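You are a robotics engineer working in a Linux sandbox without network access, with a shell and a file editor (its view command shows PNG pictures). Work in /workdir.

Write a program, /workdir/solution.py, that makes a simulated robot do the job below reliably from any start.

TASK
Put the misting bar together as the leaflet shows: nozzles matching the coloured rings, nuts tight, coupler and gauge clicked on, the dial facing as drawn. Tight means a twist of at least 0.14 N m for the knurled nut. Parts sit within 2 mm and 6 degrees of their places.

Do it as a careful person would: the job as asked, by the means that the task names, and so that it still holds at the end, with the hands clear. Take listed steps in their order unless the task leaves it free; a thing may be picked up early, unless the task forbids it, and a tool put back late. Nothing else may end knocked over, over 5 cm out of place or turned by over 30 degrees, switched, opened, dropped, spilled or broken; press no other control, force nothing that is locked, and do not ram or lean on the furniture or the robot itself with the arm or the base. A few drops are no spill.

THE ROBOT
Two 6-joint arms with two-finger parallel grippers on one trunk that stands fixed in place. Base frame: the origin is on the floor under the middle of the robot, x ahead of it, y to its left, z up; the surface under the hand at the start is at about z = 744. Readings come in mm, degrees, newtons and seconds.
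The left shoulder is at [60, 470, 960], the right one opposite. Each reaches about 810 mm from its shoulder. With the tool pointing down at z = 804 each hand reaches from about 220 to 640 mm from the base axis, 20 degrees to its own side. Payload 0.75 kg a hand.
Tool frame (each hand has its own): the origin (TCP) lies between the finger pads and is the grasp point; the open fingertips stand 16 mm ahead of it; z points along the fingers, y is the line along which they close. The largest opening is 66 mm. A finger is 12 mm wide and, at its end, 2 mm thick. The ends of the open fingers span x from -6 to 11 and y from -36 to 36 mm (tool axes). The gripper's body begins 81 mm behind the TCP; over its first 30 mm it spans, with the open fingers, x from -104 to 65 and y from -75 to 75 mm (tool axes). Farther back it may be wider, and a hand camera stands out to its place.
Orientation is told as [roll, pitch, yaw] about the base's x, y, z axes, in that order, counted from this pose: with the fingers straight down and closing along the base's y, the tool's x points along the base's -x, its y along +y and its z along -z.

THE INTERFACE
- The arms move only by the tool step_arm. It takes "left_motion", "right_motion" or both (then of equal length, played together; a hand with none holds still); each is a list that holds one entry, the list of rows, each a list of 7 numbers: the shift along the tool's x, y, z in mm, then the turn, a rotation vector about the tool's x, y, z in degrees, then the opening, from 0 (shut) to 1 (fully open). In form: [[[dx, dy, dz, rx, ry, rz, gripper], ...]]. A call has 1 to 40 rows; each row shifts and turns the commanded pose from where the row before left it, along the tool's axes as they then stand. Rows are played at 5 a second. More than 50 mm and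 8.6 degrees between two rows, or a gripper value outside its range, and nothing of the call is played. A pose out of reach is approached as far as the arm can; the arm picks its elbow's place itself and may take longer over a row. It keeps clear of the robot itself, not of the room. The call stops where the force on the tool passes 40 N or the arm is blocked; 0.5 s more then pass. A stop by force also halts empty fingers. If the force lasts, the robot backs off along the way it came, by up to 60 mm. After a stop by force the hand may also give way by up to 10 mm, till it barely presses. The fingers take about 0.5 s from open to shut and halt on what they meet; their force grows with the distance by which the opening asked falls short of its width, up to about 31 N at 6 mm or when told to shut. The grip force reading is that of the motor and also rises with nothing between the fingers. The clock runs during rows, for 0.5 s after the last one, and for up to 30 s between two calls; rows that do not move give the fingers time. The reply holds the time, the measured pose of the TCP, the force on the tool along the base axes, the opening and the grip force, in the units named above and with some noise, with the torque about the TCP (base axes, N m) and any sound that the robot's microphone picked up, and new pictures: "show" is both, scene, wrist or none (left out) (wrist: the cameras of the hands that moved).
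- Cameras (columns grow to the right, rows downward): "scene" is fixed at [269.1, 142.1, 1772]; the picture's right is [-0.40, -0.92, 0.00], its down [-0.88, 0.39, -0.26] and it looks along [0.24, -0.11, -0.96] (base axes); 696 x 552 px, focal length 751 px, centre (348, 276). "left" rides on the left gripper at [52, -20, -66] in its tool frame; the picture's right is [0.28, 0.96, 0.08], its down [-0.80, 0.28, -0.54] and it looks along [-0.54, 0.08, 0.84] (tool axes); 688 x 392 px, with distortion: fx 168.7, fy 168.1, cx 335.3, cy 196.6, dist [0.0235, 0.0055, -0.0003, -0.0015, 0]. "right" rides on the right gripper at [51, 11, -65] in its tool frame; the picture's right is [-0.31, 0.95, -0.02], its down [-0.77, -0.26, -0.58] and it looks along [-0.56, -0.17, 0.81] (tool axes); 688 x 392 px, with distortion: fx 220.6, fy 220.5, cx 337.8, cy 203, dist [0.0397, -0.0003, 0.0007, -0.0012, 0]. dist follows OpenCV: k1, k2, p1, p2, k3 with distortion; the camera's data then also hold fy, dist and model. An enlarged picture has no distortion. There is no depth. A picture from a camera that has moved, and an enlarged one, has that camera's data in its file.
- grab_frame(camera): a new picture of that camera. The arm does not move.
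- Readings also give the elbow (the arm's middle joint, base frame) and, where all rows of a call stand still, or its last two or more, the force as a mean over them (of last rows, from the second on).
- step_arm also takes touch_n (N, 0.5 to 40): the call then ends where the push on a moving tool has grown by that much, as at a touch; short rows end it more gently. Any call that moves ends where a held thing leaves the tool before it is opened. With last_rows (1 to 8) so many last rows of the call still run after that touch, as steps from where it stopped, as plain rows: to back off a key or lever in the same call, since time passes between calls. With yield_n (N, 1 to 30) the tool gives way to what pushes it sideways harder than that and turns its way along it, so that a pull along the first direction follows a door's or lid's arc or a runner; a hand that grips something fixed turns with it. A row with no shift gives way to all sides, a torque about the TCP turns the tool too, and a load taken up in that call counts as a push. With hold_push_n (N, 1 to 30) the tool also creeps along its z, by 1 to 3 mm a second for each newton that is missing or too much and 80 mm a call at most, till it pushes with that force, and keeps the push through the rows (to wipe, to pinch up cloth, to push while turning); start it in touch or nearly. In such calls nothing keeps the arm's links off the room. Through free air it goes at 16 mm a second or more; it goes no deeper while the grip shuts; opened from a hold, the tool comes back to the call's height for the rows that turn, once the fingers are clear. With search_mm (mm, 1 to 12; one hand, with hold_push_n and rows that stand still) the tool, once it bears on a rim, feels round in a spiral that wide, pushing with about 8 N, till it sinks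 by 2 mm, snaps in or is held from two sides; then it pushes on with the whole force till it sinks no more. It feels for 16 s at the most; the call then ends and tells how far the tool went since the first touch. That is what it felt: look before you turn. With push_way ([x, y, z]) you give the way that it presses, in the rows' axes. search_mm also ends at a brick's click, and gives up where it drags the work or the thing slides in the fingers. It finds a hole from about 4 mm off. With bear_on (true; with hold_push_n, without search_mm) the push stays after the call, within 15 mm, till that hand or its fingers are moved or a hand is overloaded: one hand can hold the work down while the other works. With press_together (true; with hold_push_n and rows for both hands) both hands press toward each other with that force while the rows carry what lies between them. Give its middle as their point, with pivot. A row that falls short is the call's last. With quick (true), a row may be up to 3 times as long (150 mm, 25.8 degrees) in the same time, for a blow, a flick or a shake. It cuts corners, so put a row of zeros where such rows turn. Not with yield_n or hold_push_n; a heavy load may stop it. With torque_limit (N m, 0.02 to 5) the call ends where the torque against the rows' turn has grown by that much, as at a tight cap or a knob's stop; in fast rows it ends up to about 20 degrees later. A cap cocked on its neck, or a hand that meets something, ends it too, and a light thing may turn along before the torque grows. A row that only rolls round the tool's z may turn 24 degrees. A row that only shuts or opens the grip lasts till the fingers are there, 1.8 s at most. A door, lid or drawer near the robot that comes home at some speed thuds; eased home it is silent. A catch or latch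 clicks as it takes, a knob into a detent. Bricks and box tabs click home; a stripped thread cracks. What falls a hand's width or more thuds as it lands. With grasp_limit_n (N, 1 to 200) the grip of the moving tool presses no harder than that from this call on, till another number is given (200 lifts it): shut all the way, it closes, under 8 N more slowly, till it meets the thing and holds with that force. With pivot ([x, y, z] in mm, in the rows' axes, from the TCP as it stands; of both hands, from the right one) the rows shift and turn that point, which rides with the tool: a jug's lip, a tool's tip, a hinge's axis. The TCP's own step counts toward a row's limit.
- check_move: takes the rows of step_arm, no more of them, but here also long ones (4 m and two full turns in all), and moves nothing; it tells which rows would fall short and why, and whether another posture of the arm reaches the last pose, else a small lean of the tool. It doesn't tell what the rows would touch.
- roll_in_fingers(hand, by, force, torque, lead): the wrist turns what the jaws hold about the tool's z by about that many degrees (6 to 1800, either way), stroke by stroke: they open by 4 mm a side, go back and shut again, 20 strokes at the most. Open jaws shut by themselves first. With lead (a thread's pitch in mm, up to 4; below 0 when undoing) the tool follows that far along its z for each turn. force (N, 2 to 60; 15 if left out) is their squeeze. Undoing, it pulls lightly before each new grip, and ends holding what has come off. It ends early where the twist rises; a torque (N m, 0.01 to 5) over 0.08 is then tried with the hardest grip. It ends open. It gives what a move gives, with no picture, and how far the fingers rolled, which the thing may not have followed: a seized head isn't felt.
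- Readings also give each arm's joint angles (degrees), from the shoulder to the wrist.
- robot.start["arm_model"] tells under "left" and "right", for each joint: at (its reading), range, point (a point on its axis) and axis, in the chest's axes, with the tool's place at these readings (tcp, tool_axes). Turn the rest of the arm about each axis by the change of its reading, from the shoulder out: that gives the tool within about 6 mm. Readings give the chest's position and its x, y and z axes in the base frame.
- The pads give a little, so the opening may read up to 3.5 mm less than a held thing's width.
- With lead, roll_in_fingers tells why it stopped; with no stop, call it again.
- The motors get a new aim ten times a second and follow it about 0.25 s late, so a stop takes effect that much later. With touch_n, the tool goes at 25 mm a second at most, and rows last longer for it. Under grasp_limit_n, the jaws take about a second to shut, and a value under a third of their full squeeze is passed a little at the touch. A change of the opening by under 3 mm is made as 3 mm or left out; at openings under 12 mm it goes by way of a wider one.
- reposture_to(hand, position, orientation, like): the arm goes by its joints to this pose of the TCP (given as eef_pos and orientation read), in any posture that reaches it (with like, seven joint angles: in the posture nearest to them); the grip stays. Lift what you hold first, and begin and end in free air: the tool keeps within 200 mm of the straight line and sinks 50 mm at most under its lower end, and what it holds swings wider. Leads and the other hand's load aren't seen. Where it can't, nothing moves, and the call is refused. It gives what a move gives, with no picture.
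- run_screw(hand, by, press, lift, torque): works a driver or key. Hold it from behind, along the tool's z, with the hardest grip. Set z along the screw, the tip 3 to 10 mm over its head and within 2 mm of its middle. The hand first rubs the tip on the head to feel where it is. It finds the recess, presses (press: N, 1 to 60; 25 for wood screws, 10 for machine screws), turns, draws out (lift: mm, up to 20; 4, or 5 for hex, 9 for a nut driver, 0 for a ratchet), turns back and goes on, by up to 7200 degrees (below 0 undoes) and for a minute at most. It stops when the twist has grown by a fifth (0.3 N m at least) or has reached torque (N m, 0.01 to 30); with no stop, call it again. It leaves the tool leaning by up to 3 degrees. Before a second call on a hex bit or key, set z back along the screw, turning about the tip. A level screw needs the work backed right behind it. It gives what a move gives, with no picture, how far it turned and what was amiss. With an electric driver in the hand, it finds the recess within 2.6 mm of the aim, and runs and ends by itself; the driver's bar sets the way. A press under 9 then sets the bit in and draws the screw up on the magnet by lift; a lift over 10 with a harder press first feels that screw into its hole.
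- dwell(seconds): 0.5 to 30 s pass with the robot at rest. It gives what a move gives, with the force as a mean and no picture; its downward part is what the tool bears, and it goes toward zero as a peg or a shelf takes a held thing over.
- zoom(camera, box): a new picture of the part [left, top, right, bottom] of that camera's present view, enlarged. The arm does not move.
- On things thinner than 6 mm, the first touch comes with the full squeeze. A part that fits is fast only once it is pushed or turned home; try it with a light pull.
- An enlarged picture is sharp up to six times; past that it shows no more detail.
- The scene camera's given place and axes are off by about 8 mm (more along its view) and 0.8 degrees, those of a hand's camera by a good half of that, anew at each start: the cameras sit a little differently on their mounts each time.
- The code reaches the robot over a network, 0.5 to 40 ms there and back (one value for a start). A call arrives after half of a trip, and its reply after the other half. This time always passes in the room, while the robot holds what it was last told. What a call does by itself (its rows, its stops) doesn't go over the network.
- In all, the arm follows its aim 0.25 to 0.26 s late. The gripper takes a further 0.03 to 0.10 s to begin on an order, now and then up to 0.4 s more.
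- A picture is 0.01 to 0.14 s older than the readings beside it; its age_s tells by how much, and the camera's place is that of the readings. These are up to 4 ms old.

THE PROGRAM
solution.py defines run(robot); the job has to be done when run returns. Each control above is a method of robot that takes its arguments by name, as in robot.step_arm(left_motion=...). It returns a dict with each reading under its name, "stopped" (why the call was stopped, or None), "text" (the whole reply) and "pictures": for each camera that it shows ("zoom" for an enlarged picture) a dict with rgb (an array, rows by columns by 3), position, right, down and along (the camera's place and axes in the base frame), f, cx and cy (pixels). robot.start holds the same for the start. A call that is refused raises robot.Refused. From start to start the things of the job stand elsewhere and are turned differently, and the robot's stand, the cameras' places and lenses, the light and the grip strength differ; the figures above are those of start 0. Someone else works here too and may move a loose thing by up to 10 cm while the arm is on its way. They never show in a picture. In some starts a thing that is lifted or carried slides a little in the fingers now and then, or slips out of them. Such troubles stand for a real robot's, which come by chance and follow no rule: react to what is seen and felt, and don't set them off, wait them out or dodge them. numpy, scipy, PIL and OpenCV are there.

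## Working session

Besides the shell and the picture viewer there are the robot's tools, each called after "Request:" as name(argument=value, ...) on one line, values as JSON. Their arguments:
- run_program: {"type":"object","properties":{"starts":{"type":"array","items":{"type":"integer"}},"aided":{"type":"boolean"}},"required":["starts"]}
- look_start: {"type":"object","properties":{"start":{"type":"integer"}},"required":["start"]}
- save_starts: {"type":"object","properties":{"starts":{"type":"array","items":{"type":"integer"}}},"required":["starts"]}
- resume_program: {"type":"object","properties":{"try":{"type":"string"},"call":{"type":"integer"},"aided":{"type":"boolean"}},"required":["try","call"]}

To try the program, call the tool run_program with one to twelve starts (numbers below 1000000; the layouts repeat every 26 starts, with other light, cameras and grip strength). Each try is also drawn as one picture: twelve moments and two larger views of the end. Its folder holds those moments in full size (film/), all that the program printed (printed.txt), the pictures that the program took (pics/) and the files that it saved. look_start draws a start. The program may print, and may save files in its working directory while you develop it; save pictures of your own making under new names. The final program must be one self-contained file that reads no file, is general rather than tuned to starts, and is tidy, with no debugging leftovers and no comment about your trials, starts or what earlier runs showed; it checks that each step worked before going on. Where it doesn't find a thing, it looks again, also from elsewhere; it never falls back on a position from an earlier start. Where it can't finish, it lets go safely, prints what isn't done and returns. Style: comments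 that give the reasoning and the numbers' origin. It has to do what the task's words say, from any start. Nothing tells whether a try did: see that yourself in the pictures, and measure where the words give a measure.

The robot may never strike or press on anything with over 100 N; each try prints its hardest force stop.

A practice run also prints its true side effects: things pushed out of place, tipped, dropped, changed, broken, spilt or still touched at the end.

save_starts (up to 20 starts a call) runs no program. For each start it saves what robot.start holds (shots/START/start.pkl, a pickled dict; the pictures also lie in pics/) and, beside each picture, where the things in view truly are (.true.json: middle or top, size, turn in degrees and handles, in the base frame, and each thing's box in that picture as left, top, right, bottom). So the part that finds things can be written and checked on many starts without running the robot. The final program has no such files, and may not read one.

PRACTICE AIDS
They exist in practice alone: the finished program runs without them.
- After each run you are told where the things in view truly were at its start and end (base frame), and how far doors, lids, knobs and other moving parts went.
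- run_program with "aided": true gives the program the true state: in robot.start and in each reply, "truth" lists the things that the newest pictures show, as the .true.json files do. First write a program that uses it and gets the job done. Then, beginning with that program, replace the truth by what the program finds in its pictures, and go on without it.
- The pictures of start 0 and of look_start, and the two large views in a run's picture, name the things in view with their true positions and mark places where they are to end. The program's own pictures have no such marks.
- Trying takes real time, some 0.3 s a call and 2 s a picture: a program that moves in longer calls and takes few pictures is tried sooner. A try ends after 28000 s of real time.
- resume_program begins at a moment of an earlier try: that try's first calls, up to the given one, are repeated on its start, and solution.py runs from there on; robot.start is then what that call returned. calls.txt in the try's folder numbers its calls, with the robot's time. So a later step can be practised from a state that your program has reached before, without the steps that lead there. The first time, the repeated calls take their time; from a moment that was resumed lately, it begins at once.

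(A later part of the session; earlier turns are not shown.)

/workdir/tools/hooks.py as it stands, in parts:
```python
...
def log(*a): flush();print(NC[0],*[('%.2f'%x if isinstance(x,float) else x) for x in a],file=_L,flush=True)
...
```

View /workdir/v/a.png

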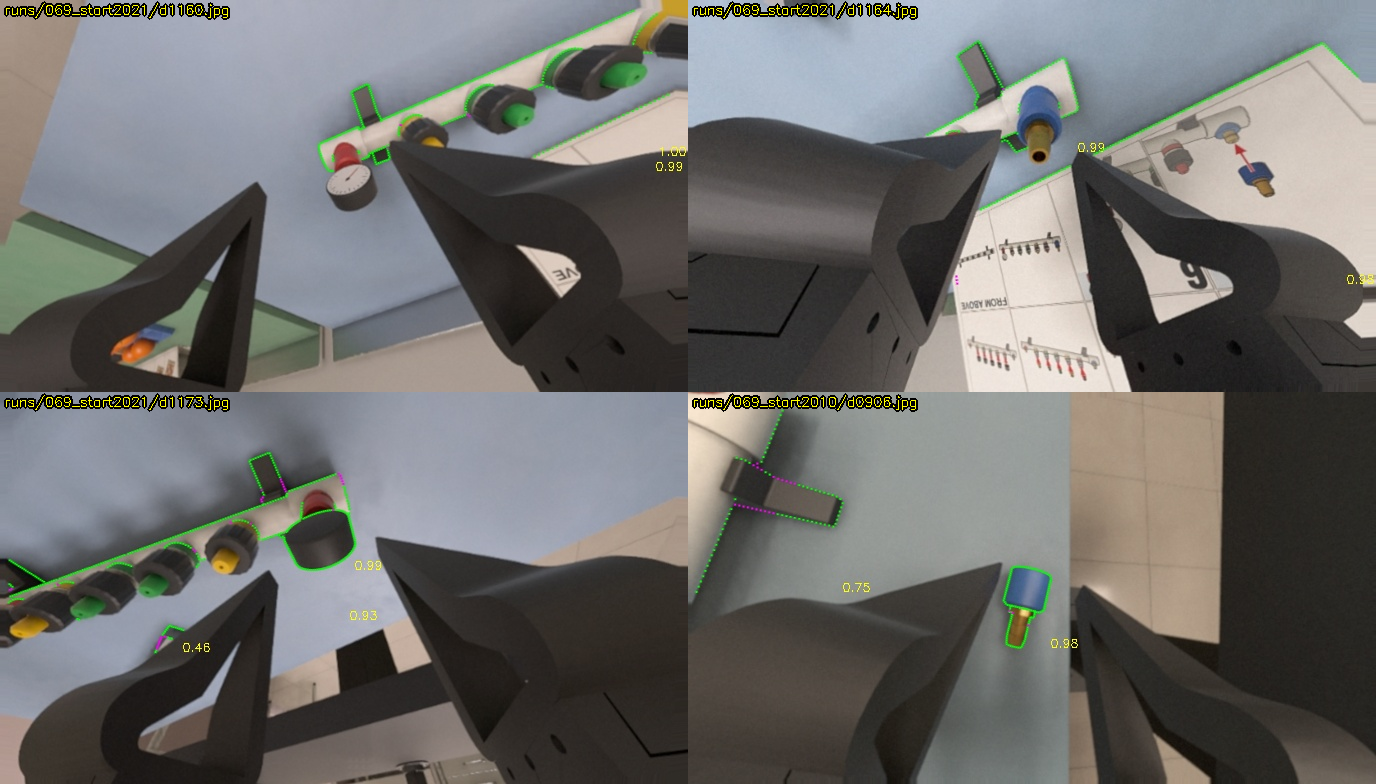

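```bash
cd /workdir && cat > exp/t_land.py <<'E'
import glob,re,sys,numpy as np
np.set_printoptions(precision=1,suppress=True,linewidth=200)
first=[];n=0;re2=0;allz=[]
for r in sys.argv[1:]:
  for d in sorted(glob.glob('runs/%s_start*'%r)):
    new=True;S=[]
    for l in open(d+'/log.txt'):
        if ' land ' in l:
            v=np.array(re.findall(r'-?\d+\.\d*',l),float);S.append((int(l.split()[0]),v));allz.append(v[8])
        elif ' landed ' in l:
            a=int(l.split()[2]);e=np.array(re.findall(r'-?\d+\.\d*',l),float)
            n+=a==0;re2+=a==1
            if a==0: first.append(S[0][1][8])
            lo=min(v[8] for _,v in S)
            if S[0][1][8]>14 or lo<-2.5: print(d[5:],S[0][0],'try',a,'start',S[0][1][:3],'lead',[float(v[8]) for _,v in S],'el',S[0][1][9],'end',e[:3])
            S=[]
print(n,'landings; retried',re2,'first lead pct',np.percentile(first,[0,1,50,99,99.9]),'all',np.percentile(allz,[0.1,0.3,1,5]))
E
python3 exp/t_land.py 057 065 068 069; rm -f v/a.png; ls runs/069_start2021/d1[01][0-9]*.jpg | xargs -n1 basename | tr '\n' ' '
```

```text
057_start58 422 try 0 start [  2.1  -1.9 -25.5] lead [14.6, 8.9, 4.3, 4.1] el 48.77 end [ 0.9 -0.4 -0.1]
057_start58 613 try 0 start [  1.3  -3.3 -24.7] lead [15.3, 4.3, 4.1, 4.5] el 49.19 end [0.7 0.7 0.3]
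057_start60 519 try 0 start [  4.1  -5.9 -19.1] lead [20.6, 19.9, 15.0, 7.5] el 49.09 end [-0.8  1.6 -2.1]
057_start60 547 try 0 start [  0.9  -2.1 -23.7] lead [16.1, 19.2, 15.9, 8.6] el 47.56 end [-3.1  2.1 -4.9]
057_start62 665 try 1 start [ -0.9   1.8 -10.9] lead [14.1, 12.9, 11.2, 10.5] el 47.36 end [-0.5 -0.3 -0.8]
057_start63 529 try 0 start [  3.7   5.5 -11.4] lead [29.6, 39.6, 39.6, 39.6] el 47.11 end [6.1 3.6 6. ]
057_start63 575 try 0 start [  2.    2.7 -20.4] lead [19.6, 18.8, 16.5, 11.8] el 49.6 end [-1.  -0.5 -4.1]
057_start63 598 try 0 start [  0.    2.7 -24.7] lead [15.5, 4.6, 7.8, 9.4] el 49.24 end [1.8 2.3 1.5]
057_start63 613 try 0 start [  0.5   2.5 -25.9] lead [14.4, 7.2, 5.6, 5.3] el 49.82 end [ 1.1  0.6 -0.4]
057_start63 624 try 0 start [  3.3   1.7 -19.9] lead [20.4, 17.8, 15.6, 10.4] el 50.27 end [-1.3 -0.6 -2.7]
057_start63 636 try 0 start [  5.1   4.7 -21.1] lead [19.0, 22.0, 18.6, 12.7] el 47.66 end [ 0.5  0.7 -3.4]
057_start63 648 try 0 start [  3.3   5.1 -25.2] lead [15.2, 4.9, 4.3, 6.0] el 50.03 end [-0.4  1.   1.6]
057_start63 683 try 0 start [  2.8   0.8 -19.6] lead [20.7, 27.1, 27.1, 27.1] el 47.65 end [ 2.3  1.5 -0.4]
057_start63 692 try 0 start [  8.2   1.6 -20.9] lead [19.3, 9.9, 6.0, 7.3] el 48.87 end [0.5 1.2 1.2]
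057_start63 703 try 0 start [  1.8   1.3 -24.1] lead [16.0, 23.3, 23.3, 23.3] el 46.53 end [ 2.5  1.6 -1. ]
057_start63 705 try 1 start [-0.9 -0.4 -9.9] lead [14.9, 9.9, 4.5, 4.9] el 51.05 end [ 0.1 -0.3  0.3]
057_start63 716 try 0 start [  1.1   2.3 -17.6] lead [22.8, 32.2, 32.2, 32.2] el 48.11 end [3.3 1.4 3.3]
057_start63 733 try 0 start [  2.9   2.  -22.4] lead [17.8, 18.8, 14.4, 8.1] el 49.62 end [-0.4  0.4  0.4]
057_start63 745 try 0 start [  4.6   4.4 -17.3] lead [23.2, 32.2, 32.2, 32.2] el 47.51 end [5.  3.  3.2]
057_start63 759 try 0 start [  2.    3.9 -20.6] lead [19.6, 22.0, 18.9, 14.2] el 49.51 end [-1.2 -0.5 -4.9]
057_start64 544 try 0 start [  2.9  -3.8 -21. ] lead [19.0, 26.8, 26.8, 26.8] el 46.92 end [ 2.8 -4.5  0.5]
057_start64 568 try 0 start [  3.3  -2.9 -25.5] lead [14.8, 3.9, 4.3, 4.9] el 49.87 end [ 0.7 -0.4  0.7]
057_start64 579 try 0 start [ -1.5  -2.  -24. ] lead [16.2, 14.9, 8.5, 4.4] el 49.25 end [ 0.7 -0.   1.7]
057_start64 591 try 0 start [  4.2  -4.1 -24.5] lead [15.7, 13.7, 6.5, 6.7] el 48.21 end [ 1.2 -0.4  0.1]
057_start64 613 try 0 start [  2.2  -4.2 -21.7] lead [18.4, 18.9, 14.5, 7.4] el 47.65 end [-1.2  1.1 -3. ]
057_start64 625 try 0 start [ -0.4  -0.6 -25.9] lead [14.6, 18.7, 16.5, 11.0] el 47.38 end [-0.3  0.7 -3.1]
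057_start64 650 try 0 start [  0.2  -6.1 -26. ] lead [14.2, 5.0, 5.3, 4.6] el 50.31 end [ 0.1  0.5 -0.7]
057_start64 738 try 0 start [  1.1  -5.3 -23.1] lead [17.0, 7.3, 4.6, 7.8] el 48.75 end [ 0.9 -0.9  3.1]
057_start66 314 try 1 start [ -1.7   1.6 -10.8] lead [14.1, 16.4, 15.6, 15.6] el 54.59 end [ 0.5  0.4 -1.3]
057_start66 400 try 0 start [ 3.7  4.8 -2.7] lead [19.2, 21.0, 21.0, 21.0] el 53.86 end [4.1 3.8 0.9]
057_start66 490 try 0 start [  5.2  -4.  -22.3] lead [17.3, 13.5, 7.1, 3.4] el 49.71 end [-0.3 -0.   0.5]
057_start66 502 try 0 start [  5.   -3.2 -20.1] lead [19.9, 21.9, 18.5, 13.5] el 48.83 end [-0.5 -0.2 -5.1]
057_start66 514 try 0 start [  6.8  -5.5 -19.3] lead [20.5, 24.5, 23.2, 20.8] el 49.4 end [ 3.1 -2.9 -4.6]
057_start66 539 try 0 start [ -0.3  -6.4 -25.4] lead [14.5, 11.0, 4.8, 3.9] el 48.16 end [-0.2  0.9 -0.9]
057_start66 550 try 0 start [  2.3  -3.  -22.2] lead [17.6, 15.5, 11.6, 9.0] el 47.98 end [ 0.   0.4 -0.3]
057_start66 562 try 0 start [  2.4  -3.9 -24.7] lead [15.5, 11.8, 5.2, 3.6] el 48.74 end [-0.8  1.2 -0.7]
057_start66 574 try 0 start [  2.6  -2.2 -25.6] lead [14.4, 7.0, 5.8, 5.7] el 48.62 end [ 0.2 -0.2 -0.1]
057_start66 591 try 0 start [  2.2   0.2 -19.3] lead [20.5, 30.2, 30.2, 30.2] el 45.59 end [3.4 0.5 2.8]
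057_start66 593 try 1 start [-0.4 -1.7 -8.5] lead [16.5, 11.1, 9.7, 10.3] el 51.95 end [0.4 0.1 0.8]
057_start66 616 try 0 start [  1.   -2.8 -24.8] lead [15.1, 20.5, 18.3, 15.1] el 48.42 end [-0.3  0.5 -3.5]
057_start66 689 try 0 start [  2.1   3.  -24.9] lead [14.9, 10.9, 8.2, 3.9] el 48.79 end [-0.6  0.8 -0.3]
057_start66 716 try 0 start [  6.8   4.  -19.3] lead [20.6, 27.4, 27.4, 27.4] el 47.96 end [ 4.3  3.8 -0.1]
057_start66 732 try 0 start [  2.4   2.8 -23.3] lead [16.5, 16.9, 11.8, 6.2] el 47.1 end [-2.9 -2.3 -3.6]
057_start67 274 try 0 start [  0.2  -0.2 -10.6] lead [14.4, 9.6, 7.6, 5.1] el 61.93 end [ 0.2 -0.2  0.1]
057_start67 475 try 0 start [  3.   -2.8 -25.4] lead [14.6, 4.9, 3.8, 4.4] el 48.93 end [0.5 0.2 0.6]
057_start67 486 try 0 start [  2.3  -1.4 -25.5] lead [14.4, 5.3, 5.1, 4.3] el 48.71 end [ 0.4  0.2 -0.8]
057_start67 520 try 0 start [  3.9  -3.3 -24.7] lead [15.1, 15.0, 9.5, 8.4] el 47.1 end [ 0.9  0.3 -1.2]
057_start67 600 try 0 start [  4.8  -4.3 -19.9] lead [19.6, 23.9, 22.2, 19.8] el 49.52 end [ 3.1 -2.1 -2.5]
057_start67 616 try 0 start [  2.   -4.8 -24. ] lead [15.9, 14.7, 8.8, 3.4] el 48.55 end [-0.2  1.6 -0.6]
057_start67 628 try 0 start [  3.8  -3.1 -23.3] lead [16.4, 15.3, 9.4, 4.1] el 48.44 end [-0.2  0.6 -0.9]
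057_start67 652 try 0 start [  2.   -3.2 -24. ] lead [15.9, 17.2, 13.1, 8.4] el 47.52 end [-0.3 -0.8  0.6]
057_start67 664 try 0 start [  3.6  -2.7 -21.7] lead [18.1, 18.9, 15.0, 10.0] el 48.26 end [-0.6  0.5 -1.6]
057_start67 676 try 0 start [  3.4  -2.4 -24.4] lead [15.4, 16.8, 12.9, 6.4] el 47.99 end [-0.5  0.1 -0.6]
057_start68 497 try 0 start [  2.7  -2.  -18.6] lead [21.3, 28.9, 28.9, 28.9] el 46.46 end [ 3.1 -2.2  1.1]
057_start68 512 try 0 start [  3.5  -3.4 -25.3] lead [14.9, 11.9, 6.3, 5.8] el 45.89 end [ 1.   0.8 -0.5]
057_start68 524 try 0 start [  1.2  -1.7 -25.5] lead [14.4, 23.0, 23.0, 23.0] el 45.63 end [ 2.6 -2.7 -0.3]
057_start68 538 try 0 start [  2.2  -2.8 -23. ] lead [16.7, 28.0, 28.0, 28.0] el 46.46 end [ 3.7 -3.4  3.2]
057_start68 540 try 1 start [-1.9  2.  -9.2] lead [15.7, 9.4, 5.0, 4.0] el 50.41 end [-1.4  1.7 -0.9]
057_start68 552 try 0 start [  5.3  -2.4 -21.6] lead [18.4, 21.2, 18.3, 13.6] el 47.47 end [ 1.6 -0.8 -4.7]
057_start68 606 try 0 start [ -0.5  -1.5 -24.7] lead [15.1, 10.7, 9.0, 6.2] el 47.91 end [ 0.4 -0.8  1.4]
057_start68 799 try 0 start [  1.2  -4.4 -24. ] lead [15.9, 7.3, 5.6, 5.7] el 48.77 end [-0.2 -0.1  0.1]
057_start68 950 try 0 start [  6.9   3.1 -25.3] lead [14.2, 4.4, 4.6, 4.2] el 50.38 end [-0.8  0.5 -0.4]
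057_start68 961 try 0 start [  2.8   2.6 -23.7] lead [16.1, 12.5, 7.1, 4.8] el 48.05 end [ 0.  -0.2 -0.4]
057_start68 973 try 0 start [  4.4   1.7 -22.9] lead [16.6, 12.5, 5.7, 4.5] el 47.78 end [-0.3  0.2 -1.3]
057_start71 421 try 0 start [  4.   -2.4 -16.5] lead [23.7, 32.1, 32.1, 32.1] el 47.25 end [ 3.3 -2.6  2.9]
057_start71 423 try 1 start [ -2.9   3.5 -10.4] lead [14.3, 9.1, 6.6, 6.3] el 51.1 end [-0.6  0.1 -0.3]
057_start71 434 try 0 start [  4.9  -3.8 -18.2] lead [22.1, 31.3, 31.3, 31.3] el 48.16 end [ 3.  -3.8  3.1]
057_start71 447 try 0 start [  2.6  -1.1 -25. ] lead [15.4, 21.4, 20.9, 20.9] el 47.06 end [ 2.  -1.3 -1.4]
057_start71 457 try 0 start [  8.8  -3.3 -17.2] lead [23.0, 31.4, 31.4, 31.4] el 48.58 end [ 6.  -4.5  2.6]
057_start71 470 try 0 start [  3.2  -4.8 -16.9] lead [23.7, 31.6, 31.6, 31.6] el 49.86 end [ 3.4 -3.3  2.2]
057_start71 483 try 0 start [  2.4  -3.3 -22.6] lead [17.8, 27.3, 27.3, 27.3] el 47.08 end [ 3.5 -3.1  1.8]
057_start71 496 try 0 start [  3.   -2.5 -18.8] lead [21.9, 29.7, 29.7, 29.7] el 48.07 end [ 1.2 -2.9  1.5]
057_start71 535 try 0 start [  2.8  -3.1 -26.8] lead [14.1, 8.0, 5.3, 5.8] el 47.62 end [ 0.4 -0.2  0.3]
057_start71 557 try 0 start [  1.9  -2.8 -25.8] lead [14.2, 11.8, 9.3, 9.8] el 48.07 end [0.6 0.7 0.4]
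057_start71 568 try 0 start [  3.5  -4.3 -22.5] lead [17.8, 23.9, 23.0, 23.0] el 47.9 end [ 3.1 -3.4 -1.4]
057_start71 593 try 0 start [  1.   -1.6 -23.8] lead [16.4, 13.5, 8.6, 6.3] el 47.97 end [ 0.5  0.4 -1.1]
057_start71 616 try 0 start [  3.9  -3.4 -25.1] lead [15.1, 10.5, 6.5, 5.8] el 49.01 end [-1.   0.8 -0.7]
057_start71 627 try 0 start [  3.3  -2.4 -24.4] lead [15.8, 10.1, 8.4, 9.9] el 48.72 end [ 1.4 -1.3  1.4]
057_start71 663 try 0 start [  2.9  -4.5 -25.2] lead [15.1, 6.4, 5.9, 6.3] el 48.94 end [ 0.6 -0.5  0.2]
057_start71 674 try 0 start [  2.2  -3.7 -25.9] lead [14.2, 7.8, 5.8, 7.2] el 48.14 end [-0.4  0.8  1.4]
057_start71 762 try 0 start [  1.1  -2.6 -23.8] lead [16.6, 17.5, 13.5, 7.4] el 47.26 end [ 0.   0.1 -1.2]
057_start71 947 try 0 start [ -0.4   0.4 -25.2] lead [14.7, 21.8, 21.0, 21.0] el 47.37 end [ 2.   1.9 -1.4]
057_start71 957 try 0 start [  7.8   0.5 -20.1] lead [20.0, 19.1, 14.5, 6.8] el 47.83 end [-0.5 -0.3  1.4]
057_start71 969 try 0 start [  5.7   6.5 -22.1] lead [17.7, 20.6, 17.7, 13.2] el 47.0 end [ 3.3  2.2 -4.8]
057_start71 985 try 0 start [  1.2   1.3 -22.5] lead [17.2, 17.9, 16.8, 14.5] el 49.25 end [-1.1  0.  -1.8]
057_start71 1008 try 0 start [  1.9   3.  -24.3] lead [15.5, 17.0, 13.9, 11.8] el 47.98 end [0.2 0.1 0.5]
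057_start78 494 try 0 start [  5.3  -1.1 -25.4] lead [14.3, 12.1, 9.9, 9.1] el 48.2 end [ 0.6  0.2 -0.8]
057_start78 529 try 0 start [  5.   -3.6 -20.9] lead [19.0, 18.9, 14.0, 7.5] el 50.0 end [-0.1  1.1 -0.4]
057_start78 541 try 0 start [  6.6  -7.9 -21.1] lead [18.8, 9.2, 9.3, 8.5] el 50.48 end [ 1.8 -1.1 -0.8]
057_start78 604 try 0 start [ -0.7  -2.1 -25.2] lead [14.8, 19.6, 18.2, 15.2] el 48.96 end [-0.  -0.4 -3. ]
057_start78 671 try 0 start [  3.1   2.8 -20.2] lead [19.7, 16.0, 10.9, 10.4] el 49.42 end [ 0.4  1.  -0.5]
057_start78 693 try 0 start [  2.2   4.9 -23.1] lead [16.7, 4.4, 3.5, 3.0] el 49.19 end [ 0.2 -0.6 -0.6]
057_start78 719 try 0 start [  3.6   4.1 -24.9] lead [15.1, 16.0, 12.5, 6.3] el 47.76 end [-0.6 -0.5 -0.9]
057_start78 818 try 1 start [ -5.8   1.5 -22.3] lead [2.7, -11.8, -3.2, -3.2] el 49.44 end [1.4 2.3 0.8]
057_start82 408 try 0 start [ 0.   3.1 -9.9] lead [16.1, 21.6, 21.6, 21.6] el 53.74 end [0.8 0.7 2.1]
057_start82 666 try 0 start [  3.3   3.3 -24.6] lead [15.6, 7.2, 6.1, 6.1] el 51.66 end [-0.2 -0.   0.1]
057_start82 818 try 0 start [  0.9   1.3 -25.6] lead [14.3, 15.1, 9.9, 7.4] el 48.15 end [-2.2 -0.5 -1.3]
057_start82 841 try 0 start [  2.8   2.9 -24.8] lead [15.0, 9.8, 7.7, 4.4] el 48.85 end [-0.3 -0.5 -0.3]
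057_start82 864 try 0 start [  6.2   2.7 -23.1] lead [16.6, 13.9, 8.0, 7.3] el 49.33 end [ 0.1 -1.  -0.7]
057_start87 150 try 0 start [  0.3  -2.3 -16.3] lead [16.2, 6.1, 5.8, 5.2] el 54.03 end [ 0.4  0.1 -0.5]
057_start87 284 try 0 start [ 3.8 -1.9 -7.2] lead [17.5, 20.6, 20.6, 20.6] el 57.28 end [ 2.4 -1.7  0.5]
057_start87 568 try 0 start [  4.5  -2.1 -24.3] lead [15.5, 16.3, 11.1, 6.3] el 47.92 end [-2.2  1.2 -2.5]
057_start87 618 try 0 start [  2.5  -2.9 -25.1] lead [15.0, 11.2, 6.3, 5.5] el 48.35 end [ 0.3  0.2 -0.8]
057_start87 629 try 0 start [  1.6  -4.2 -23.3] lead [16.8, 10.6, 6.8, 4.3] el 48.33 end [0.3 0.4 0.4]
065_start1063 318 try 0 start [ 1.8 -0.7 -9.2] lead [14.5, 14.7, 13.1, 10.8] el 57.01 end [ 0.2  1.  -0. ]
065_start1076 380 try 0 start [  2.5  -1.6 -33.7] lead [6.2, 8.5, 1.0, -10.8] el 46.61 end [ -4.    5.3 -14.3]
065_start1076 641 try 0 start [  1.8   3.1 -20.7] lead [19.6, 17.7, 20.4, 20.4] el 50.92 end [ 1.5  0.7 -0.5]
065_start1077 58 try 0 start [  4.    2.9 -14.9] lead [16.2, 6.2, 6.8, 6.2] el 58.78 end [-0.7 -0.6 -0.5]
065_start1081 181 try 1 start [ 0.3 -2.6 -2.9] lead [22.1, 25.4, 25.4, 25.4] el 57.38 end [ 1.  -1.6  2.3]
065_start1091 691 try 0 start [  3.7   2.8 -22.4] lead [18.4, 18.2, 13.6, 7.6] el 59.13 end [-0.5 -0.6 -1.4]
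065_start1092 63 try 0 start [  4.3   1.8 -17. ] lead [14.9, 4.7, 2.8, 4.2] el 61.13 end [ 0.9 -0.1  1.4]
065_start1092 140 try 0 start [  1.8  -4.  -13.7] lead [15.6, 5.1, 4.8, 5.8] el 52.31 end [ 0.3 -0.6  1.1]
065_start1092 253 try 0 start [ 2.1  3.2 -6.6] lead [15.2, 15.1, 15.3, 15.3] el 56.81 end [ 2.5  1.9 -0.6]
065_start1092 537 try 0 start [  2.7   3.1 -24. ] lead [16.3, 13.9, 10.4, 3.3] el 57.62 end [-1.  -0.2 -1.2]
065_start54 370 try 0 start [  1.2   2.  -10.3] lead [15.6, 20.1, 20.1, 20.1] el 54.41 end [1.2 0.7 0.7]
068_start1049 647 try 0 start [  3.1  -1.8 -25.8] lead [14.1, 10.4, 3.9, 4.2] el 48.36 end [ 0.6 -0.7  0.3]
068_start1063 538 try 0 start [  3.6  -3.7 -21.7] lead [18.3, 19.8, 15.4, 8.7] el 47.76 end [-2.   2.  -4.5]
068_start1063 551 try 0 start [  7.8  -6.2 -22.5] lead [17.5, 12.6, 6.4, 7.1] el 47.21 end [ 3.8 -2.4  0.7]
068_start1063 567 try 0 start [  2.   -0.5 -22.1] lead [17.4, 16.8, 14.1, 13.9] el 48.89 end [ 0.5 -0.4 -0.2]
068_start1063 578 try 0 start [  2.9  -0.7 -23.9] lead [16.1, 13.9, 10.8, 5.9] el 48.23 end [ 0.2 -0.9  1.9]
068_start1063 591 try 0 start [  3.9  -2.7 -24.2] lead [15.5, 13.0, 6.6, 5.3] el 47.7 end [-1.2  1.1 -1.3]
068_start1063 603 try 0 start [  3.4  -4.5 -23.8] lead [16.0, 11.3, 5.8, 5.6] el 47.64 end [-0.8  0.9 -0.2]
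068_start2001 587 try 0 start [  2.1  -4.  -21.4] lead [18.5, 18.7, 14.0, 8.5] el 47.87 end [-0.1  0.6  0.1]
068_start2001 599 try 0 start [  4.5  -6.1 -25.6] lead [14.5, 6.6, 6.0, 8.8] el 47.73 end [ 2.5 -2.7  2.7]
068_start2001 614 try 0 start [  0.7  -3.5 -20.3] lead [19.8, 18.3, 14.7, 11.1] el 47.91 end [ 0.2  0.6 -0.8]
068_start2001 626 try 0 start [  0.6  -2.  -23.3] lead [16.9, 15.2, 12.7, 7.2] el 48.35 end [-0.   0.4  0.7]
068_start2001 679 try 0 start [ -1.   -2.3 -10.4] lead [14.7, 10.0, 8.7, 8.4] el 53.06 end [-0.2  0.2 -0.4]
068_start2001 690 try 0 start [  2.9   1.1 -24.4] lead [15.7, 17.5, 13.0, 11.1] el 47.5 end [-0.9 -0.2 -1.8]
068_start2001 702 try 0 start [  4.7   2.5 -24.8] lead [15.5, 8.6, 3.7, 4.3] el 49.67 end [-0.6  0.3  0.6]
068_start2001 713 try 0 start [  5.3   4.3 -17.4] lead [22.5, 22.6, 19.1, 13.6] el 49.82 end [-0.1  0.6 -5.5]
068_start2001 725 try 0 start [  4.9   3.1 -24.9] lead [15.2, 7.1, 5.1, 3.4] el 48.33 end [-0.4 -0.   0.5]
068_start2001 737 try 0 start [ -0.9  -1.9 -25.6] lead [14.5, 25.8, 25.8, 25.8] el 48.94 end [2.  2.4 2.3]
068_start2001 750 try 0 start [  4.    1.4 -25.7] lead [14.4, 8.3, 5.4, 3.7] el 48.01 end [-0.3  0.2  0.2]
068_start2002 490 try 0 start [  1.   -1.7 -21.6] lead [18.3, 25.0, 25.0, 25.0] el 47.08 end [ 2.2 -1.1 -0.8]
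068_start2002 510 try 0 start [  1.8  -2.5 -22.2] lead [17.8, 23.6, 22.3, 20.3] el 46.86 end [ 1.  -0.6 -2.1]
068_start2002 534 try 0 start [  1.   -3.6 -22.8] lead [17.0, 14.5, 8.4, 4.8] el 49.68 end [ 0.1  0.3 -0.2]
068_start2002 546 try 0 start [  1.3  -1.4 -24.3] lead [15.8, 16.7, 12.9, 9.4] el 47.16 end [-0.6  0.8 -0.4]
068_start2002 558 try 0 start [  2.4  -3.3 -24.8] lead [15.0, 10.6, 5.7, 2.6] el 48.27 end [-0.   0.1  0.2]
068_start2002 570 try 0 start [  3.3  -2.1 -22.5] lead [17.3, 19.1, 15.1, 8.7] el 48.47 end [-1.4  1.5 -4.6]
068_start2002 610 try 0 start [  0.5  -0.2 -25.3] lead [14.7, 12.3, 5.2, 2.9] el 49.89 end [-0.2 -0.   1.5]
068_start2002 644 try 0 start [  5.2   1.8 -25. ] lead [15.1, 5.4, 4.6, 4.6] el 48.48 end [-0.5 -0.  -0. ]
< truncated lines 142-259 >
...8]
069_start2011 678 try 0 start [  2.5   0.5 -25.5] lead [14.2, 10.6, 6.5, 4.1] el 47.78 end [-0.3 -0.1 -0.4]
069_start2011 690 try 0 start [  2.7   2.3 -25.2] lead [14.3, 9.3, 4.4, 4.3] el 48.3 end [-0.3  0.4 -0.1]
069_start2011 712 try 0 start [  4.3   3.7 -24.6] lead [15.1, 10.9, 6.3, 4.0] el 48.18 end [-0.2 -0.1  1.3]
069_start2013 541 try 0 start [ 7.   3.2 -9.3] lead [31.0, 38.7, 38.7, 38.7] el 49.16 end [7.5 5.6 4.4]
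069_start2013 543 try 1 start [ -7.9  -3.9 -19.5] lead [5.1, -6.3, -18.0, -36.0] el 49.08 end [-10.9  -8.9 -17.6]
069_start2013 582 try 0 start [  1.6   2.2 -22.9] lead [17.5, 8.7, 10.3, 9.8] el 48.05 end [ 1.2  1.5 -0.6]
069_start2013 615 try 0 start [  1.5   4.1 -25.2] lead [15.2, 6.9, 5.0, 5.6] el 48.98 end [0.7 0.9 0.5]
069_start2013 626 try 0 start [  1.6   1.7 -23.8] lead [16.6, 5.0, 4.9, 6.1] el 49.96 end [0.4 0.6 1.2]
069_start2013 697 try 0 start [ 10.3   6.2 -19.4] lead [20.7, 8.3, 6.6, 7.2] el 49.16 end [3.  1.9 0.6]
069_start2013 713 try 0 start [  1.1   2.5 -26. ] lead [14.3, 11.8, 4.7, 4.7] el 49.66 end [-0.1 -0.2 -0. ]
069_start2013 724 try 0 start [  2.8   2.  -21.1] lead [19.3, 31.8, 31.8, 31.8] el 46.75 end [4.4 2.4 5.2]
069_start2013 737 try 0 start [  3.2   6.3 -22.7] lead [17.6, 15.3, 10.8, 8.2] el 48.82 end [-0.9 -0.3 -0.7]
069_start2013 749 try 0 start [  8.6   5.5 -19.7] lead [20.7, 14.3, 8.6, 8.2] el 48.65 end [ 0.3  0.2 -0.4]
069_start2013 772 try 0 start [  0.6  -0.  -22.7] lead [17.6, 19.4, 18.3, 15.2] el 50.71 end [-1.3 -1.  -1.3]
069_start2014 559 try 0 start [  2.7  -5.4 -25.4] lead [14.4, 11.3, 5.2, 7.0] el 47.0 end [ 1.3 -0.5  1.7]
069_start2014 570 try 0 start [  5.  -2. -25.] lead [15.1, 17.7, 15.3, 9.9] el 48.0 end [-0.6  0.2 -2.5]
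069_start2014 582 try 0 start [  3.   -5.1 -23.4] lead [16.9, 22.0, 20.0, 16.0] el 47.33 end [ 2.1 -1.5 -5.3]
069_start2014 594 try 0 start [  4.9  -4.7 -18.4] lead [22.0, 25.0, 23.6, 20.9] el 48.16 end [ 2.2 -2.2 -2.8]
069_start2014 623 try 0 start [  3.6  -3.6 -23.1] lead [16.8, 6.4, 4.1, 3.5] el 50.46 end [ 0.6  0.1 -0.7]
069_start2014 645 try 0 start [  2.4  -2.9 -24.5] lead [15.9, 9.5, 3.7, 4.0] el 49.56 end [ 0.4 -1.2  0.3]
069_start2014 707 try 0 start [  2.   -4.8 -25.9] lead [14.2, 5.0, 5.0, 5.8] el 50.88 end [0.9 0.8 0.7]
069_start2014 799 try 0 start [  4.1  -5.2 -24. ] lead [16.4, 5.6, 6.7, 9.2] el 50.15 end [ 0.6 -1.9  2.4]
069_start2015 439 try 0 start [  2.3  -1.6 -25.5] lead [14.6, 7.8, 4.9, 4.9] el 47.71 end [-0.8  0.7  0. ]
069_start2015 450 try 0 start [  5.4  -4.  -24.8] lead [15.1, 15.9, 11.0, 8.5] el 48.25 end [ 0.2 -0.   0.8]
069_start2015 485 try 0 start [  3.6  -2.3 -21.3] lead [18.8, 16.5, 10.6, 7.6] el 48.23 end [-1.7  3.2 -2.2]
069_start2015 703 try 0 start [  2.2   1.5 -22.8] lead [17.5, 8.3, 7.1, 5.5] el 47.94 end [0.8 0.8 0.8]
069_start2015 715 try 0 start [  2.1   2.  -25.1] lead [15.0, 7.4, 4.7, 5.1] el 48.49 end [0.2 1.3 0.4]
069_start2015 816 try 0 start [  0.6   1.9 -23. ] lead [17.0, 23.9, 23.9, 23.9] el 46.71 end [ 1.5  1.2 -1.2]
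069_start2015 825 try 0 start [ -0.2   2.1 -19.2] lead [20.8, 29.5, 29.5, 29.5] el 47.45 end [1.8 0.9 2.1]
069_start2015 835 try 0 start [  6.8   6.9 -22.2] lead [17.4, 7.7, 5.3, 9.1] el 47.6 end [2.5 2.7 3.8]
069_start2015 863 try 0 start [  2.7   0.9 -23.9] lead [16.1, 16.1, 12.5, 6.7] el 47.08 end [-0.2  0.2  0.8]
069_start2015 875 try 0 start [ -0.5   1.4 -23.9] lead [15.7, 21.2, 19.5, 17.0] el 47.43 end [-0.1  1.  -2.5]
069_start2016 397 try 0 start [ 1.2  3.7 -9. ] lead [16.9, 18.1, 17.4, 17.4] el 55.22 end [ 2.2  1.3 -1.4]
069_start2016 482 try 0 start [  4.4  -4.  -17.4] lead [22.3, 30.4, 30.4, 30.4] el 47.97 end [ 4.7 -3.5  2. ]
069_start2016 495 try 0 start [  1.4  -5.2 -20.1] lead [19.7, 23.5, 21.5, 18.1] el 47.48 end [ 0.8 -1.5 -4.8]
069_start2016 507 try 0 start [  4.4  -2.7 -22.4] lead [17.7, 18.6, 14.1, 7.4] el 49.12 end [-1.4  1.2 -1.3]
069_start2016 519 try 0 start [  5.9  -5.1 -17.2] lead [22.9, 26.9, 26.0, 24.4] el 49.36 end [ 3.3 -3.8 -1.7]
069_start2016 535 try 0 start [ -1.4  -3.2 -20.1] lead [19.8, 24.0, 22.1, 19.2] el 48.09 end [-0.6  0.3 -3.1]
069_start2016 547 try 0 start [  4.9  -2.6 -25.7] lead [14.2, 14.0, 8.1, 6.2] el 48.87 end [ 0.  -0.6  0.9]
069_start2016 559 try 0 start [  1.8  -2.3 -20.8] lead [19.2, 28.9, 28.9, 28.9] el 48.06 end [ 2.1 -1.7  2.5]
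069_start2016 568 try 0 start [  1.3  -9.5 -21.2] lead [18.6, 18.4, 14.9, 8.2] el 49.28 end [ 0.2 -0.6  0.2]
069_start2016 584 try 0 start [  1.2   3.3 -21.5] lead [18.4, 23.4, 22.2, 20.2] el 48.69 end [ 0.9  1.8 -2.1]
069_start2016 620 try 0 start [  3.6   2.1 -22.9] lead [16.7, 15.5, 9.3, 5.9] el 48.87 end [-1.7 -0.9 -1.2]
069_start2016 632 try 0 start [  4.3   3.8 -24.7] lead [15.1, 13.1, 6.0, 5.3] el 48.48 end [-0.5  0.8 -0.8]
069_start2016 643 try 0 start [  4.5   4.1 -16.6] lead [23.1, 30.3, 30.3, 30.3] el 47.02 end [4.7 3.1 1.4]
069_start2016 656 try 0 start [  2.5   1.9 -25.1] lead [14.7, 14.6, 8.4, 4.0] el 47.93 end [-1.7 -0.7 -1.2]
069_start2016 708 try 0 start [  5.9   3.2 -23.2] lead [16.7, 20.7, 19.2, 16.3] el 48.0 end [ 2.3  2.5 -3.1]
069_start2016 726 try 0 start [  3.8   5.2 -22.3] lead [17.5, 29.1, 29.1, 29.1] el 45.6 end [5.6 5.3 3.7]
069_start2016 728 try 1 start [ -2.4  -2.3 -10.7] lead [14.4, 7.9, 2.5, 2.8] el 49.12 end [-0.8 -1.5  0.2]
069_start2016 741 try 0 start [  5.    3.3 -20.2] lead [19.4, 27.3, 27.3, 27.3] el 46.88 end [4.4 3.1 0.8]
069_start2016 756 try 0 start [  3.9   2.5 -23.9] lead [15.7, 20.6, 18.3, 15.2] el 46.5 end [ 1.3  1.4 -2.9]
069_start2017 571 try 0 start [  3.7  -3.9 -23.2] lead [16.9, 6.9, 5.4, 6.0] el 49.19 end [ 0.7 -0.6  0.7]
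069_start2017 615 try 0 start [  1.1  -4.  -25.6] lead [14.2, 3.9, 3.8, 6.8] el 48.86 end [0.1 0.1 3. ]
069_start2017 626 try 0 start [  2.5  -3.6 -23.9] lead [15.8, 6.2, 5.3, 7.1] el 49.31 end [ 1.3 -1.2  1.9]
069_start2017 648 try 0 start [  2.7  -2.7 -25.1] lead [14.7, 5.3, 3.2, 5.4] el 48.86 end [ 1.4 -0.5  2.3]
069_start2017 744 try 0 start [  2.6  -4.3 -23.7] lead [15.7, 12.6, 9.7, 4.0] el 49.19 end [-0.3  0.6  0.1]
069_start2017 767 try 0 start [  4.5  -3.5 -25.5] lead [14.2, 4.3, 3.1, 3.8] el 50.33 end [0.4 0.3 0.6]
069_start2017 794 try 0 start [  3.5  -1.9 -24.8] lead [15.8, 10.2, 5.6, 4.8] el 47.87 end [ 1.2  0.4 -0.8]
069_start2018 299 try 0 start [  0.7   3.5 -31.8] lead [-4.3, -8.1, -7.7, -7.4] el 64.96 end [ 0.3 -0.5  0.2]
069_start2018 313 try 0 start [ -1.4   2.6 -45.9] lead [-6.1, -7.4, -7.6, -6.8] el 91.03 end [ 1.1 -0.8  0.8]
069_start2018 322 try 0 start [  0.5   3.2 -33.1] lead [-7.2, -7.7, -7.9, -7.7] el 64.04 end [1.1 1.8 0.1]
069_start2018 373 try 0 start [ -2.7   1.7 -50.2] lead [-10.0, -9.4, -7.2, -5.3] el 54.45 end [ 1.3 -1.3  2. ]
069_start2018 382 try 0 start [ -0.5   2.2 -32.5] lead [-6.5, -8.2, -8.6, -8.5] el 67.72 end [1.  0.8 0. ]
069_start2018 452 try 0 start [ -1.7   0.6 -47.5] lead [-7.6, -7.9, -8.0, -7.9] el 74.7 end [-0.3  0.4  0.1]
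069_start2018 571 try 0 start [  4.   -3.2 -23. ] lead [16.7, 14.4, 7.4, 3.5] el 49.4 end [-0.4  1.3  0.5]
069_start2018 594 try 0 start [  3.8  -4.1 -22.9] lead [16.8, 11.5, 6.7, 6.6] el 47.83 end [ 0.1  1.2 -0.1]
069_start2018 811 try 0 start [  1.6   3.2 -24.9] lead [15.2, 14.8, 16.0, 16.3] el 47.13 end [ 1.3 -0.7  0.4]
069_start2019 317 try 0 start [ 1.1 -0.5 -8. ] lead [17.2, 30.0, 30.0, 30.0] el 55.05 end [ 2.3 -2.1  9.7]
069_start2019 319 try 1 start [ -2.2   2.1 -10.1] lead [15.0, 6.2, 2.6, 3.2] el 59.3 end [-0.3  0.8  0.7]
069_start2019 570 try 0 start [  3.5  -2.1 -16.7] lead [23.2, 30.5, 30.5, 30.5] el 46.36 end [ 4.  -2.5  1.5]
069_start2019 572 try 1 start [-0.9  1.2 -4.5] lead [20.5, 13.5, 7.6, 5.6] el 51.88 end [-1.9  1.5 -1.9]
069_start2019 584 try 0 start [  8.4  -5.6 -18. ] lead [22.0, 18.3, 12.3, 8.1] el 47.3 end [ 2.6 -2.6  0.7]
069_start2019 601 try 0 start [ -0.3  -0.9 -24.2] lead [15.7, 30.8, 30.8, 30.8] el 46.24 end [ 4.  -3.4  6.6]
069_start2019 603 try 1 start [-2.1  2.8 -8. ] lead [17.0, 9.1, 6.2, 6.2] el 51.77 end [-0.1  1.2  0. ]
069_start2019 614 try 0 start [  5.3  -4.3 -16.5] lead [23.4, 31.4, 31.4, 31.4] el 48.06 end [ 4.9 -2.8  2.2]
069_start2019 627 try 0 start [  1.7  -0.1 -19.2] lead [20.5, 30.5, 30.5, 30.5] el 47.81 end [ 2.9 -0.5  3.4]
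069_start2019 629 try 1 start [ -2.7   2.  -10.7] lead [14.3, 7.7, 5.6, 7.0] el 52.69 end [0.5 0.8 1.4]
069_start2019 640 try 0 start [  5.5  -3.3 -15.1] lead [24.9, 31.1, 31.1, 31.1] el 46.85 end [ 4.2 -3.2  0.9]
069_start2019 655 try 0 start [  2.1  -2.4 -16.6] lead [23.5, 34.7, 34.7, 34.7] el 48.57 end [ 3.4 -1.9  5.7]
069_start2019 667 try 0 start [  6.2  -4.3 -25.9] lead [14.1, 10.8, 8.3, 5.5] el 49.09 end [0.7 0.1 0.5]
069_start2019 679 try 0 start [  2.2  -1.4 -23.7] lead [16.2, 23.3, 23.3, 23.3] el 46.22 end [ 2.2 -0.6 -1. ]
069_start2019 688 try 0 start [  1.5  -5.9 -23.6] lead [16.2, 24.1, 24.1, 24.1] el 46.83 end [ 3.6 -1.  -0.2]
069_start2019 701 try 0 start [ -0.5  -3.4 -19.3] lead [20.5, 35.0, 35.0, 35.0] el 47.71 end [4.3 0.4 7.9]
069_start2019 713 try 0 start [  3.5  -4.  -23. ] lead [16.6, 15.0, 8.9, 6.3] el 50.02 end [-0.8  0.9 -1.3]
069_start2019 725 try 0 start [  3.6  -2.5 -21.9] lead [18.0, 11.3, 4.5, 3.6] el 50.17 end [ 1.1  1.1 -0.9]
069_start2019 736 try 0 start [  1.4  -2.  -23.2] lead [16.6, 14.3, 13.4, 11.4] el 49.31 end [-0.1  0.4 -1.6]
069_start2019 748 try 0 start [  3.9  -4.3 -23.5] lead [16.5, 11.3, 6.3, 3.8] el 50.41 end [-1.2  0.1  1.9]
069_start2019 760 try 0 start [  4.2  -1.4 -24.1] lead [15.9, 7.2, 4.8, 4.2] el 50.56 end [-0.2  0.3 -0.5]
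069_start2019 771 try 0 start [  1.3  -2.7 -21.6] lead [18.2, 19.0, 17.0, 15.2] el 49.82 end [-0.4  0.2 -0.9]
069_start2019 787 try 0 start [  2.5   3.5 -15.1] lead [25.4, 39.0, 39.0, 39.0] el 48.02 end [2.9 3.6 8.3]
069_start2019 801 try 0 start [  5.    1.3 -21.5] lead [18.9, 9.2, 5.2, 4.5] el 49.55 end [-0.1  0.1 -0.8]
069_start2019 812 try 0 start [  1.5   1.4 -22.9] lead [17.4, 13.4, 12.5, 6.8] el 49.41 end [-0.6 -1.1 -2.9]
069_start2019 824 try 0 start [  4.6   4.6 -10.2] lead [30.3, 34.9, 34.9, 34.9] el 47.83 end [5.6 3.  1.2]
069_start2019 842 try 0 start [  3.6   1.  -17.9] lead [22.3, 34.9, 34.9, 34.9] el 47.13 end [3.7 2.6 6.2]
069_start2019 856 try 0 start [  6.7   1.9 -19.9] lead [20.6, 17.0, 11.3, 10.9] el 48.77 end [ 1.6  1.7 -0.5]
069_start2019 890 try 0 start [  2.4   0.1 -17.7] lead [22.7, 33.5, 33.5, 33.5] el 46.86 end [1.9 1.7 4.7]
069_start2019 903 try 0 start [  5.8   3.9 -25.6] lead [14.7, 7.0, 10.1, 10.3] el 48.31 end [0.7 1.2 0.2]
069_start2020 362 try 0 start [ 1.5  2.7 -6.6] lead [17.6, 34.2, 34.2, 34.2] el 54.29 end [ 3.5  3.1 14.5]
069_start2020 364 try 1 start [-1.3 -1.4 -6. ] lead [18.8, 11.0, 6.3, 5.1] el 58.75 end [ 0.1 -0.3 -1.2]
069_start2020 574 try 0 start [  1.2  -2.7 -25.1] lead [14.6, 15.4, 10.3, 5.0] el 47.72 end [-0.2  1.   0.4]
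069_start2020 586 try 0 start [  2.   -3.8 -24.5] lead [15.3, 16.1, 11.7, 5.4] el 48.28 end [-1.3 -0.5 -0.4]
069_start2020 643 try 0 start [  0.8  -1.8 -24.9] lead [14.9, 11.1, 6.9, 4.2] el 48.85 end [ 0.5 -0.3  1.9]
069_start2020 658 try 0 start [  5.1   4.4 -14.3] lead [25.8, 35.6, 35.6, 35.6] el 48.83 end [5.7 4.1 4.9]
069_start2020 660 try 1 start [ -3.1  -4.3 -10.7] lead [14.1, 11.3, 9.1, 9.6] el 51.21 end [-0.4 -0.9  0.5]
069_start2020 671 try 0 start [  2.8   0.3 -18.4] lead [21.7, 33.2, 33.2, 33.2] el 48.37 end [1.8 1.5 5.2]
069_start2020 684 try 0 start [  2.5   2.3 -22.2] lead [18.3, 14.7, 13.1, 9.9] el 50.3 end [-0.3 -1.1 -1.9]
069_start2020 696 try 0 start [  5.7   4.4 -14. ] lead [26.4, 33.0, 33.0, 33.0] el 47.98 end [5.  4.  1.9]
069_start2020 709 try 0 start [  3.7   2.5 -16.5] lead [23.7, 33.0, 33.0, 33.0] el 47.31 end [4.2 2.8 3.6]
069_start2020 722 try 0 start [  3.2   2.2 -21.1] lead [18.9, 24.3, 24.4, 24.4] el 46.73 end [ 2.   2.4 -0.5]
069_start2020 725 try 1 start [ -1.5   0.3 -10.5] lead [14.4, 8.2, 5.4, 5.2] el 50.81 end [-0.5 -0.2 -0.2]
069_start2020 736 try 0 start [  4.5   4.4 -10.4] lead [29.9, 33.4, 33.4, 33.4] el 48.18 end [4.7 2.6 0.1]
069_start2020 749 try 0 start [  6.4   3.4 -17.8] lead [22.3, 24.0, 22.3, 19.1] el 48.1 end [ 2.3  2.7 -3.7]
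069_start2020 765 try 0 start [  3.7   1.4 -18.7] lead [21.6, 32.8, 32.8, 32.8] el 46.73 end [3.5 2.8 4.8]
069_start2020 767 try 1 start [-3.3 -1.7 -9.4] lead [15.4, 8.2, 6.0, 6.2] el 50.91 end [-0.4 -0.4  0.2]
069_start2020 778 try 0 start [  3.9   1.3 -20.4] lead [20.0, 24.4, 22.7, 20.1] el 46.74 end [-0.   0.6 -2.6]
069_start2020 792 try 0 start [  3.    3.6 -19.7] lead [21.1, 30.7, 30.7, 30.7] el 47.01 end [4.3 3.4 3. ]
069_start2020 807 try 0 start [  3.9   2.5 -16.2] lead [23.9, 30.3, 30.3, 30.3] el 46.47 end [2.9 2.7 1. ]
069_start2020 809 try 1 start [-1.3 -0.9 -8.3] lead [16.5, 9.0, 5.4, 4.6] el 52.7 end [-0.3 -0.2 -0.8]
069_start2020 822 try 0 start [  3.7   2.  -17.8] lead [22.6, 28.1, 28.1, 28.1] el 47.45 end [ 2.1  2.4 -0.5]
069_start2020 824 try 1 start [-2.  -0.6 -8.6] lead [16.1, 10.5, 6.4, 6.9] el 51.81 end [0.9 0.6 0.4]
069_start2020 837 try 0 start [  4.2   3.8 -17.1] lead [23.1, 30.1, 30.1, 30.1] el 46.71 end [3.8 3.6 1.3]
069_start2020 852 try 0 start [  4.7   3.  -19. ] lead [21.6, 29.7, 29.7, 29.7] el 46.08 end [3.8 3.8 1.8]
069_start2021 473 try 0 start [  3.4  -2.3 -20.1] lead [20.3, 24.1, 22.5, 20.0] el 49.51 end [ 0.8 -0.3 -2.7]
069_start2021 485 try 0 start [  7.1  -5.1 -19.9] lead [20.4, 22.7, 20.6, 17.2] el 48.07 end [ 3.  -2.1 -4.1]
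069_start2021 501 try 0 start [  0.7  -1.1 -23. ] lead [17.4, 25.9, 25.9, 25.9] el 48.26 end [ 1.5 -2.4  0.6]
069_start2021 529 try 0 start [  4.1  -2.9 -21.3] lead [18.9, 26.7, 26.7, 26.7] el 48.35 end [ 3.2 -4.   0.5]
069_start2021 542 try 0 start [  6.7  -3.8 -18.4] lead [21.8, 29.3, 29.3, 29.3] el 48.88 end [ 5.3 -3.8  1.3]
069_start2021 568 try 0 start [  3.   -4.5 -22.8] lead [17.5, 11.6, 8.7, 8.7] el 49.5 end [-0.5  0.1  0.1]
069_start2021 590 try 0 start [  1.8  -2.9 -24.6] lead [15.8, 10.3, 6.9, 6.0] el 48.84 end [-0.1  2.  -1. ]
069_start2021 612 try 0 start [  2.4  -3.8 -22.8] lead [17.5, 14.2, 7.8, 5.3] el 48.87 end [0.1 1.  0. ]
069_start2021 635 try 0 start [  4.3  -3.6 -24.5] lead [15.9, 6.5, 4.7, 5.1] el 49.47 end [ 0.  -0.3  0.3]
069_start2021 727 try 0 start [  0.7  -3.8 -26. ] lead [14.1, 6.1, 5.3, 6.0] el 48.2 end [0.2 0.1 0.7]
069_start2021 952 try 0 start [  4.7   1.5 -25. ] lead [14.6, 7.0, 4.1, 4.8] el 48.24 end [0.2 0.7 0.8]
069_start2021 1011 try 0 start [  8.1   2.2 -23.4] lead [16.4, 16.1, 11.8, 7.9] el 47.87 end [1.  1.4 0.1]
069_start2021 1023 try 0 start [  2.1   1.5 -25.1] lead [14.9, 9.8, 5.5, 3.4] el 48.8 end [-0.5  0.2  0.2]
069_start2021 1035 try 0 start [  2.1   1.5 -24.9] lead [15.1, 10.5, 9.1, 7.1] el 49.93 end [-0.1  0.6 -0.9]
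3386 landings; retried 355 first lead pct [-10.   -0.8   4.6  22.5  28.4] all [-7.9 -1.4 -0.6  0.7]
d1011.jpg d1023.jpg d1035.jpg d1047.jpg d1062.jpg d1070.jpg d1071.jpg d1082.jpg d1083.jpg d1086.jpg d1094.jpg d1113.jpg d1122.jpg d1123.jpg d1131.jpg d1134.jpg d1143.jpg d1144.jpg d1157.jpg d1158.jpg d1160.jpg d1164.jpg d1173.jpg 
```

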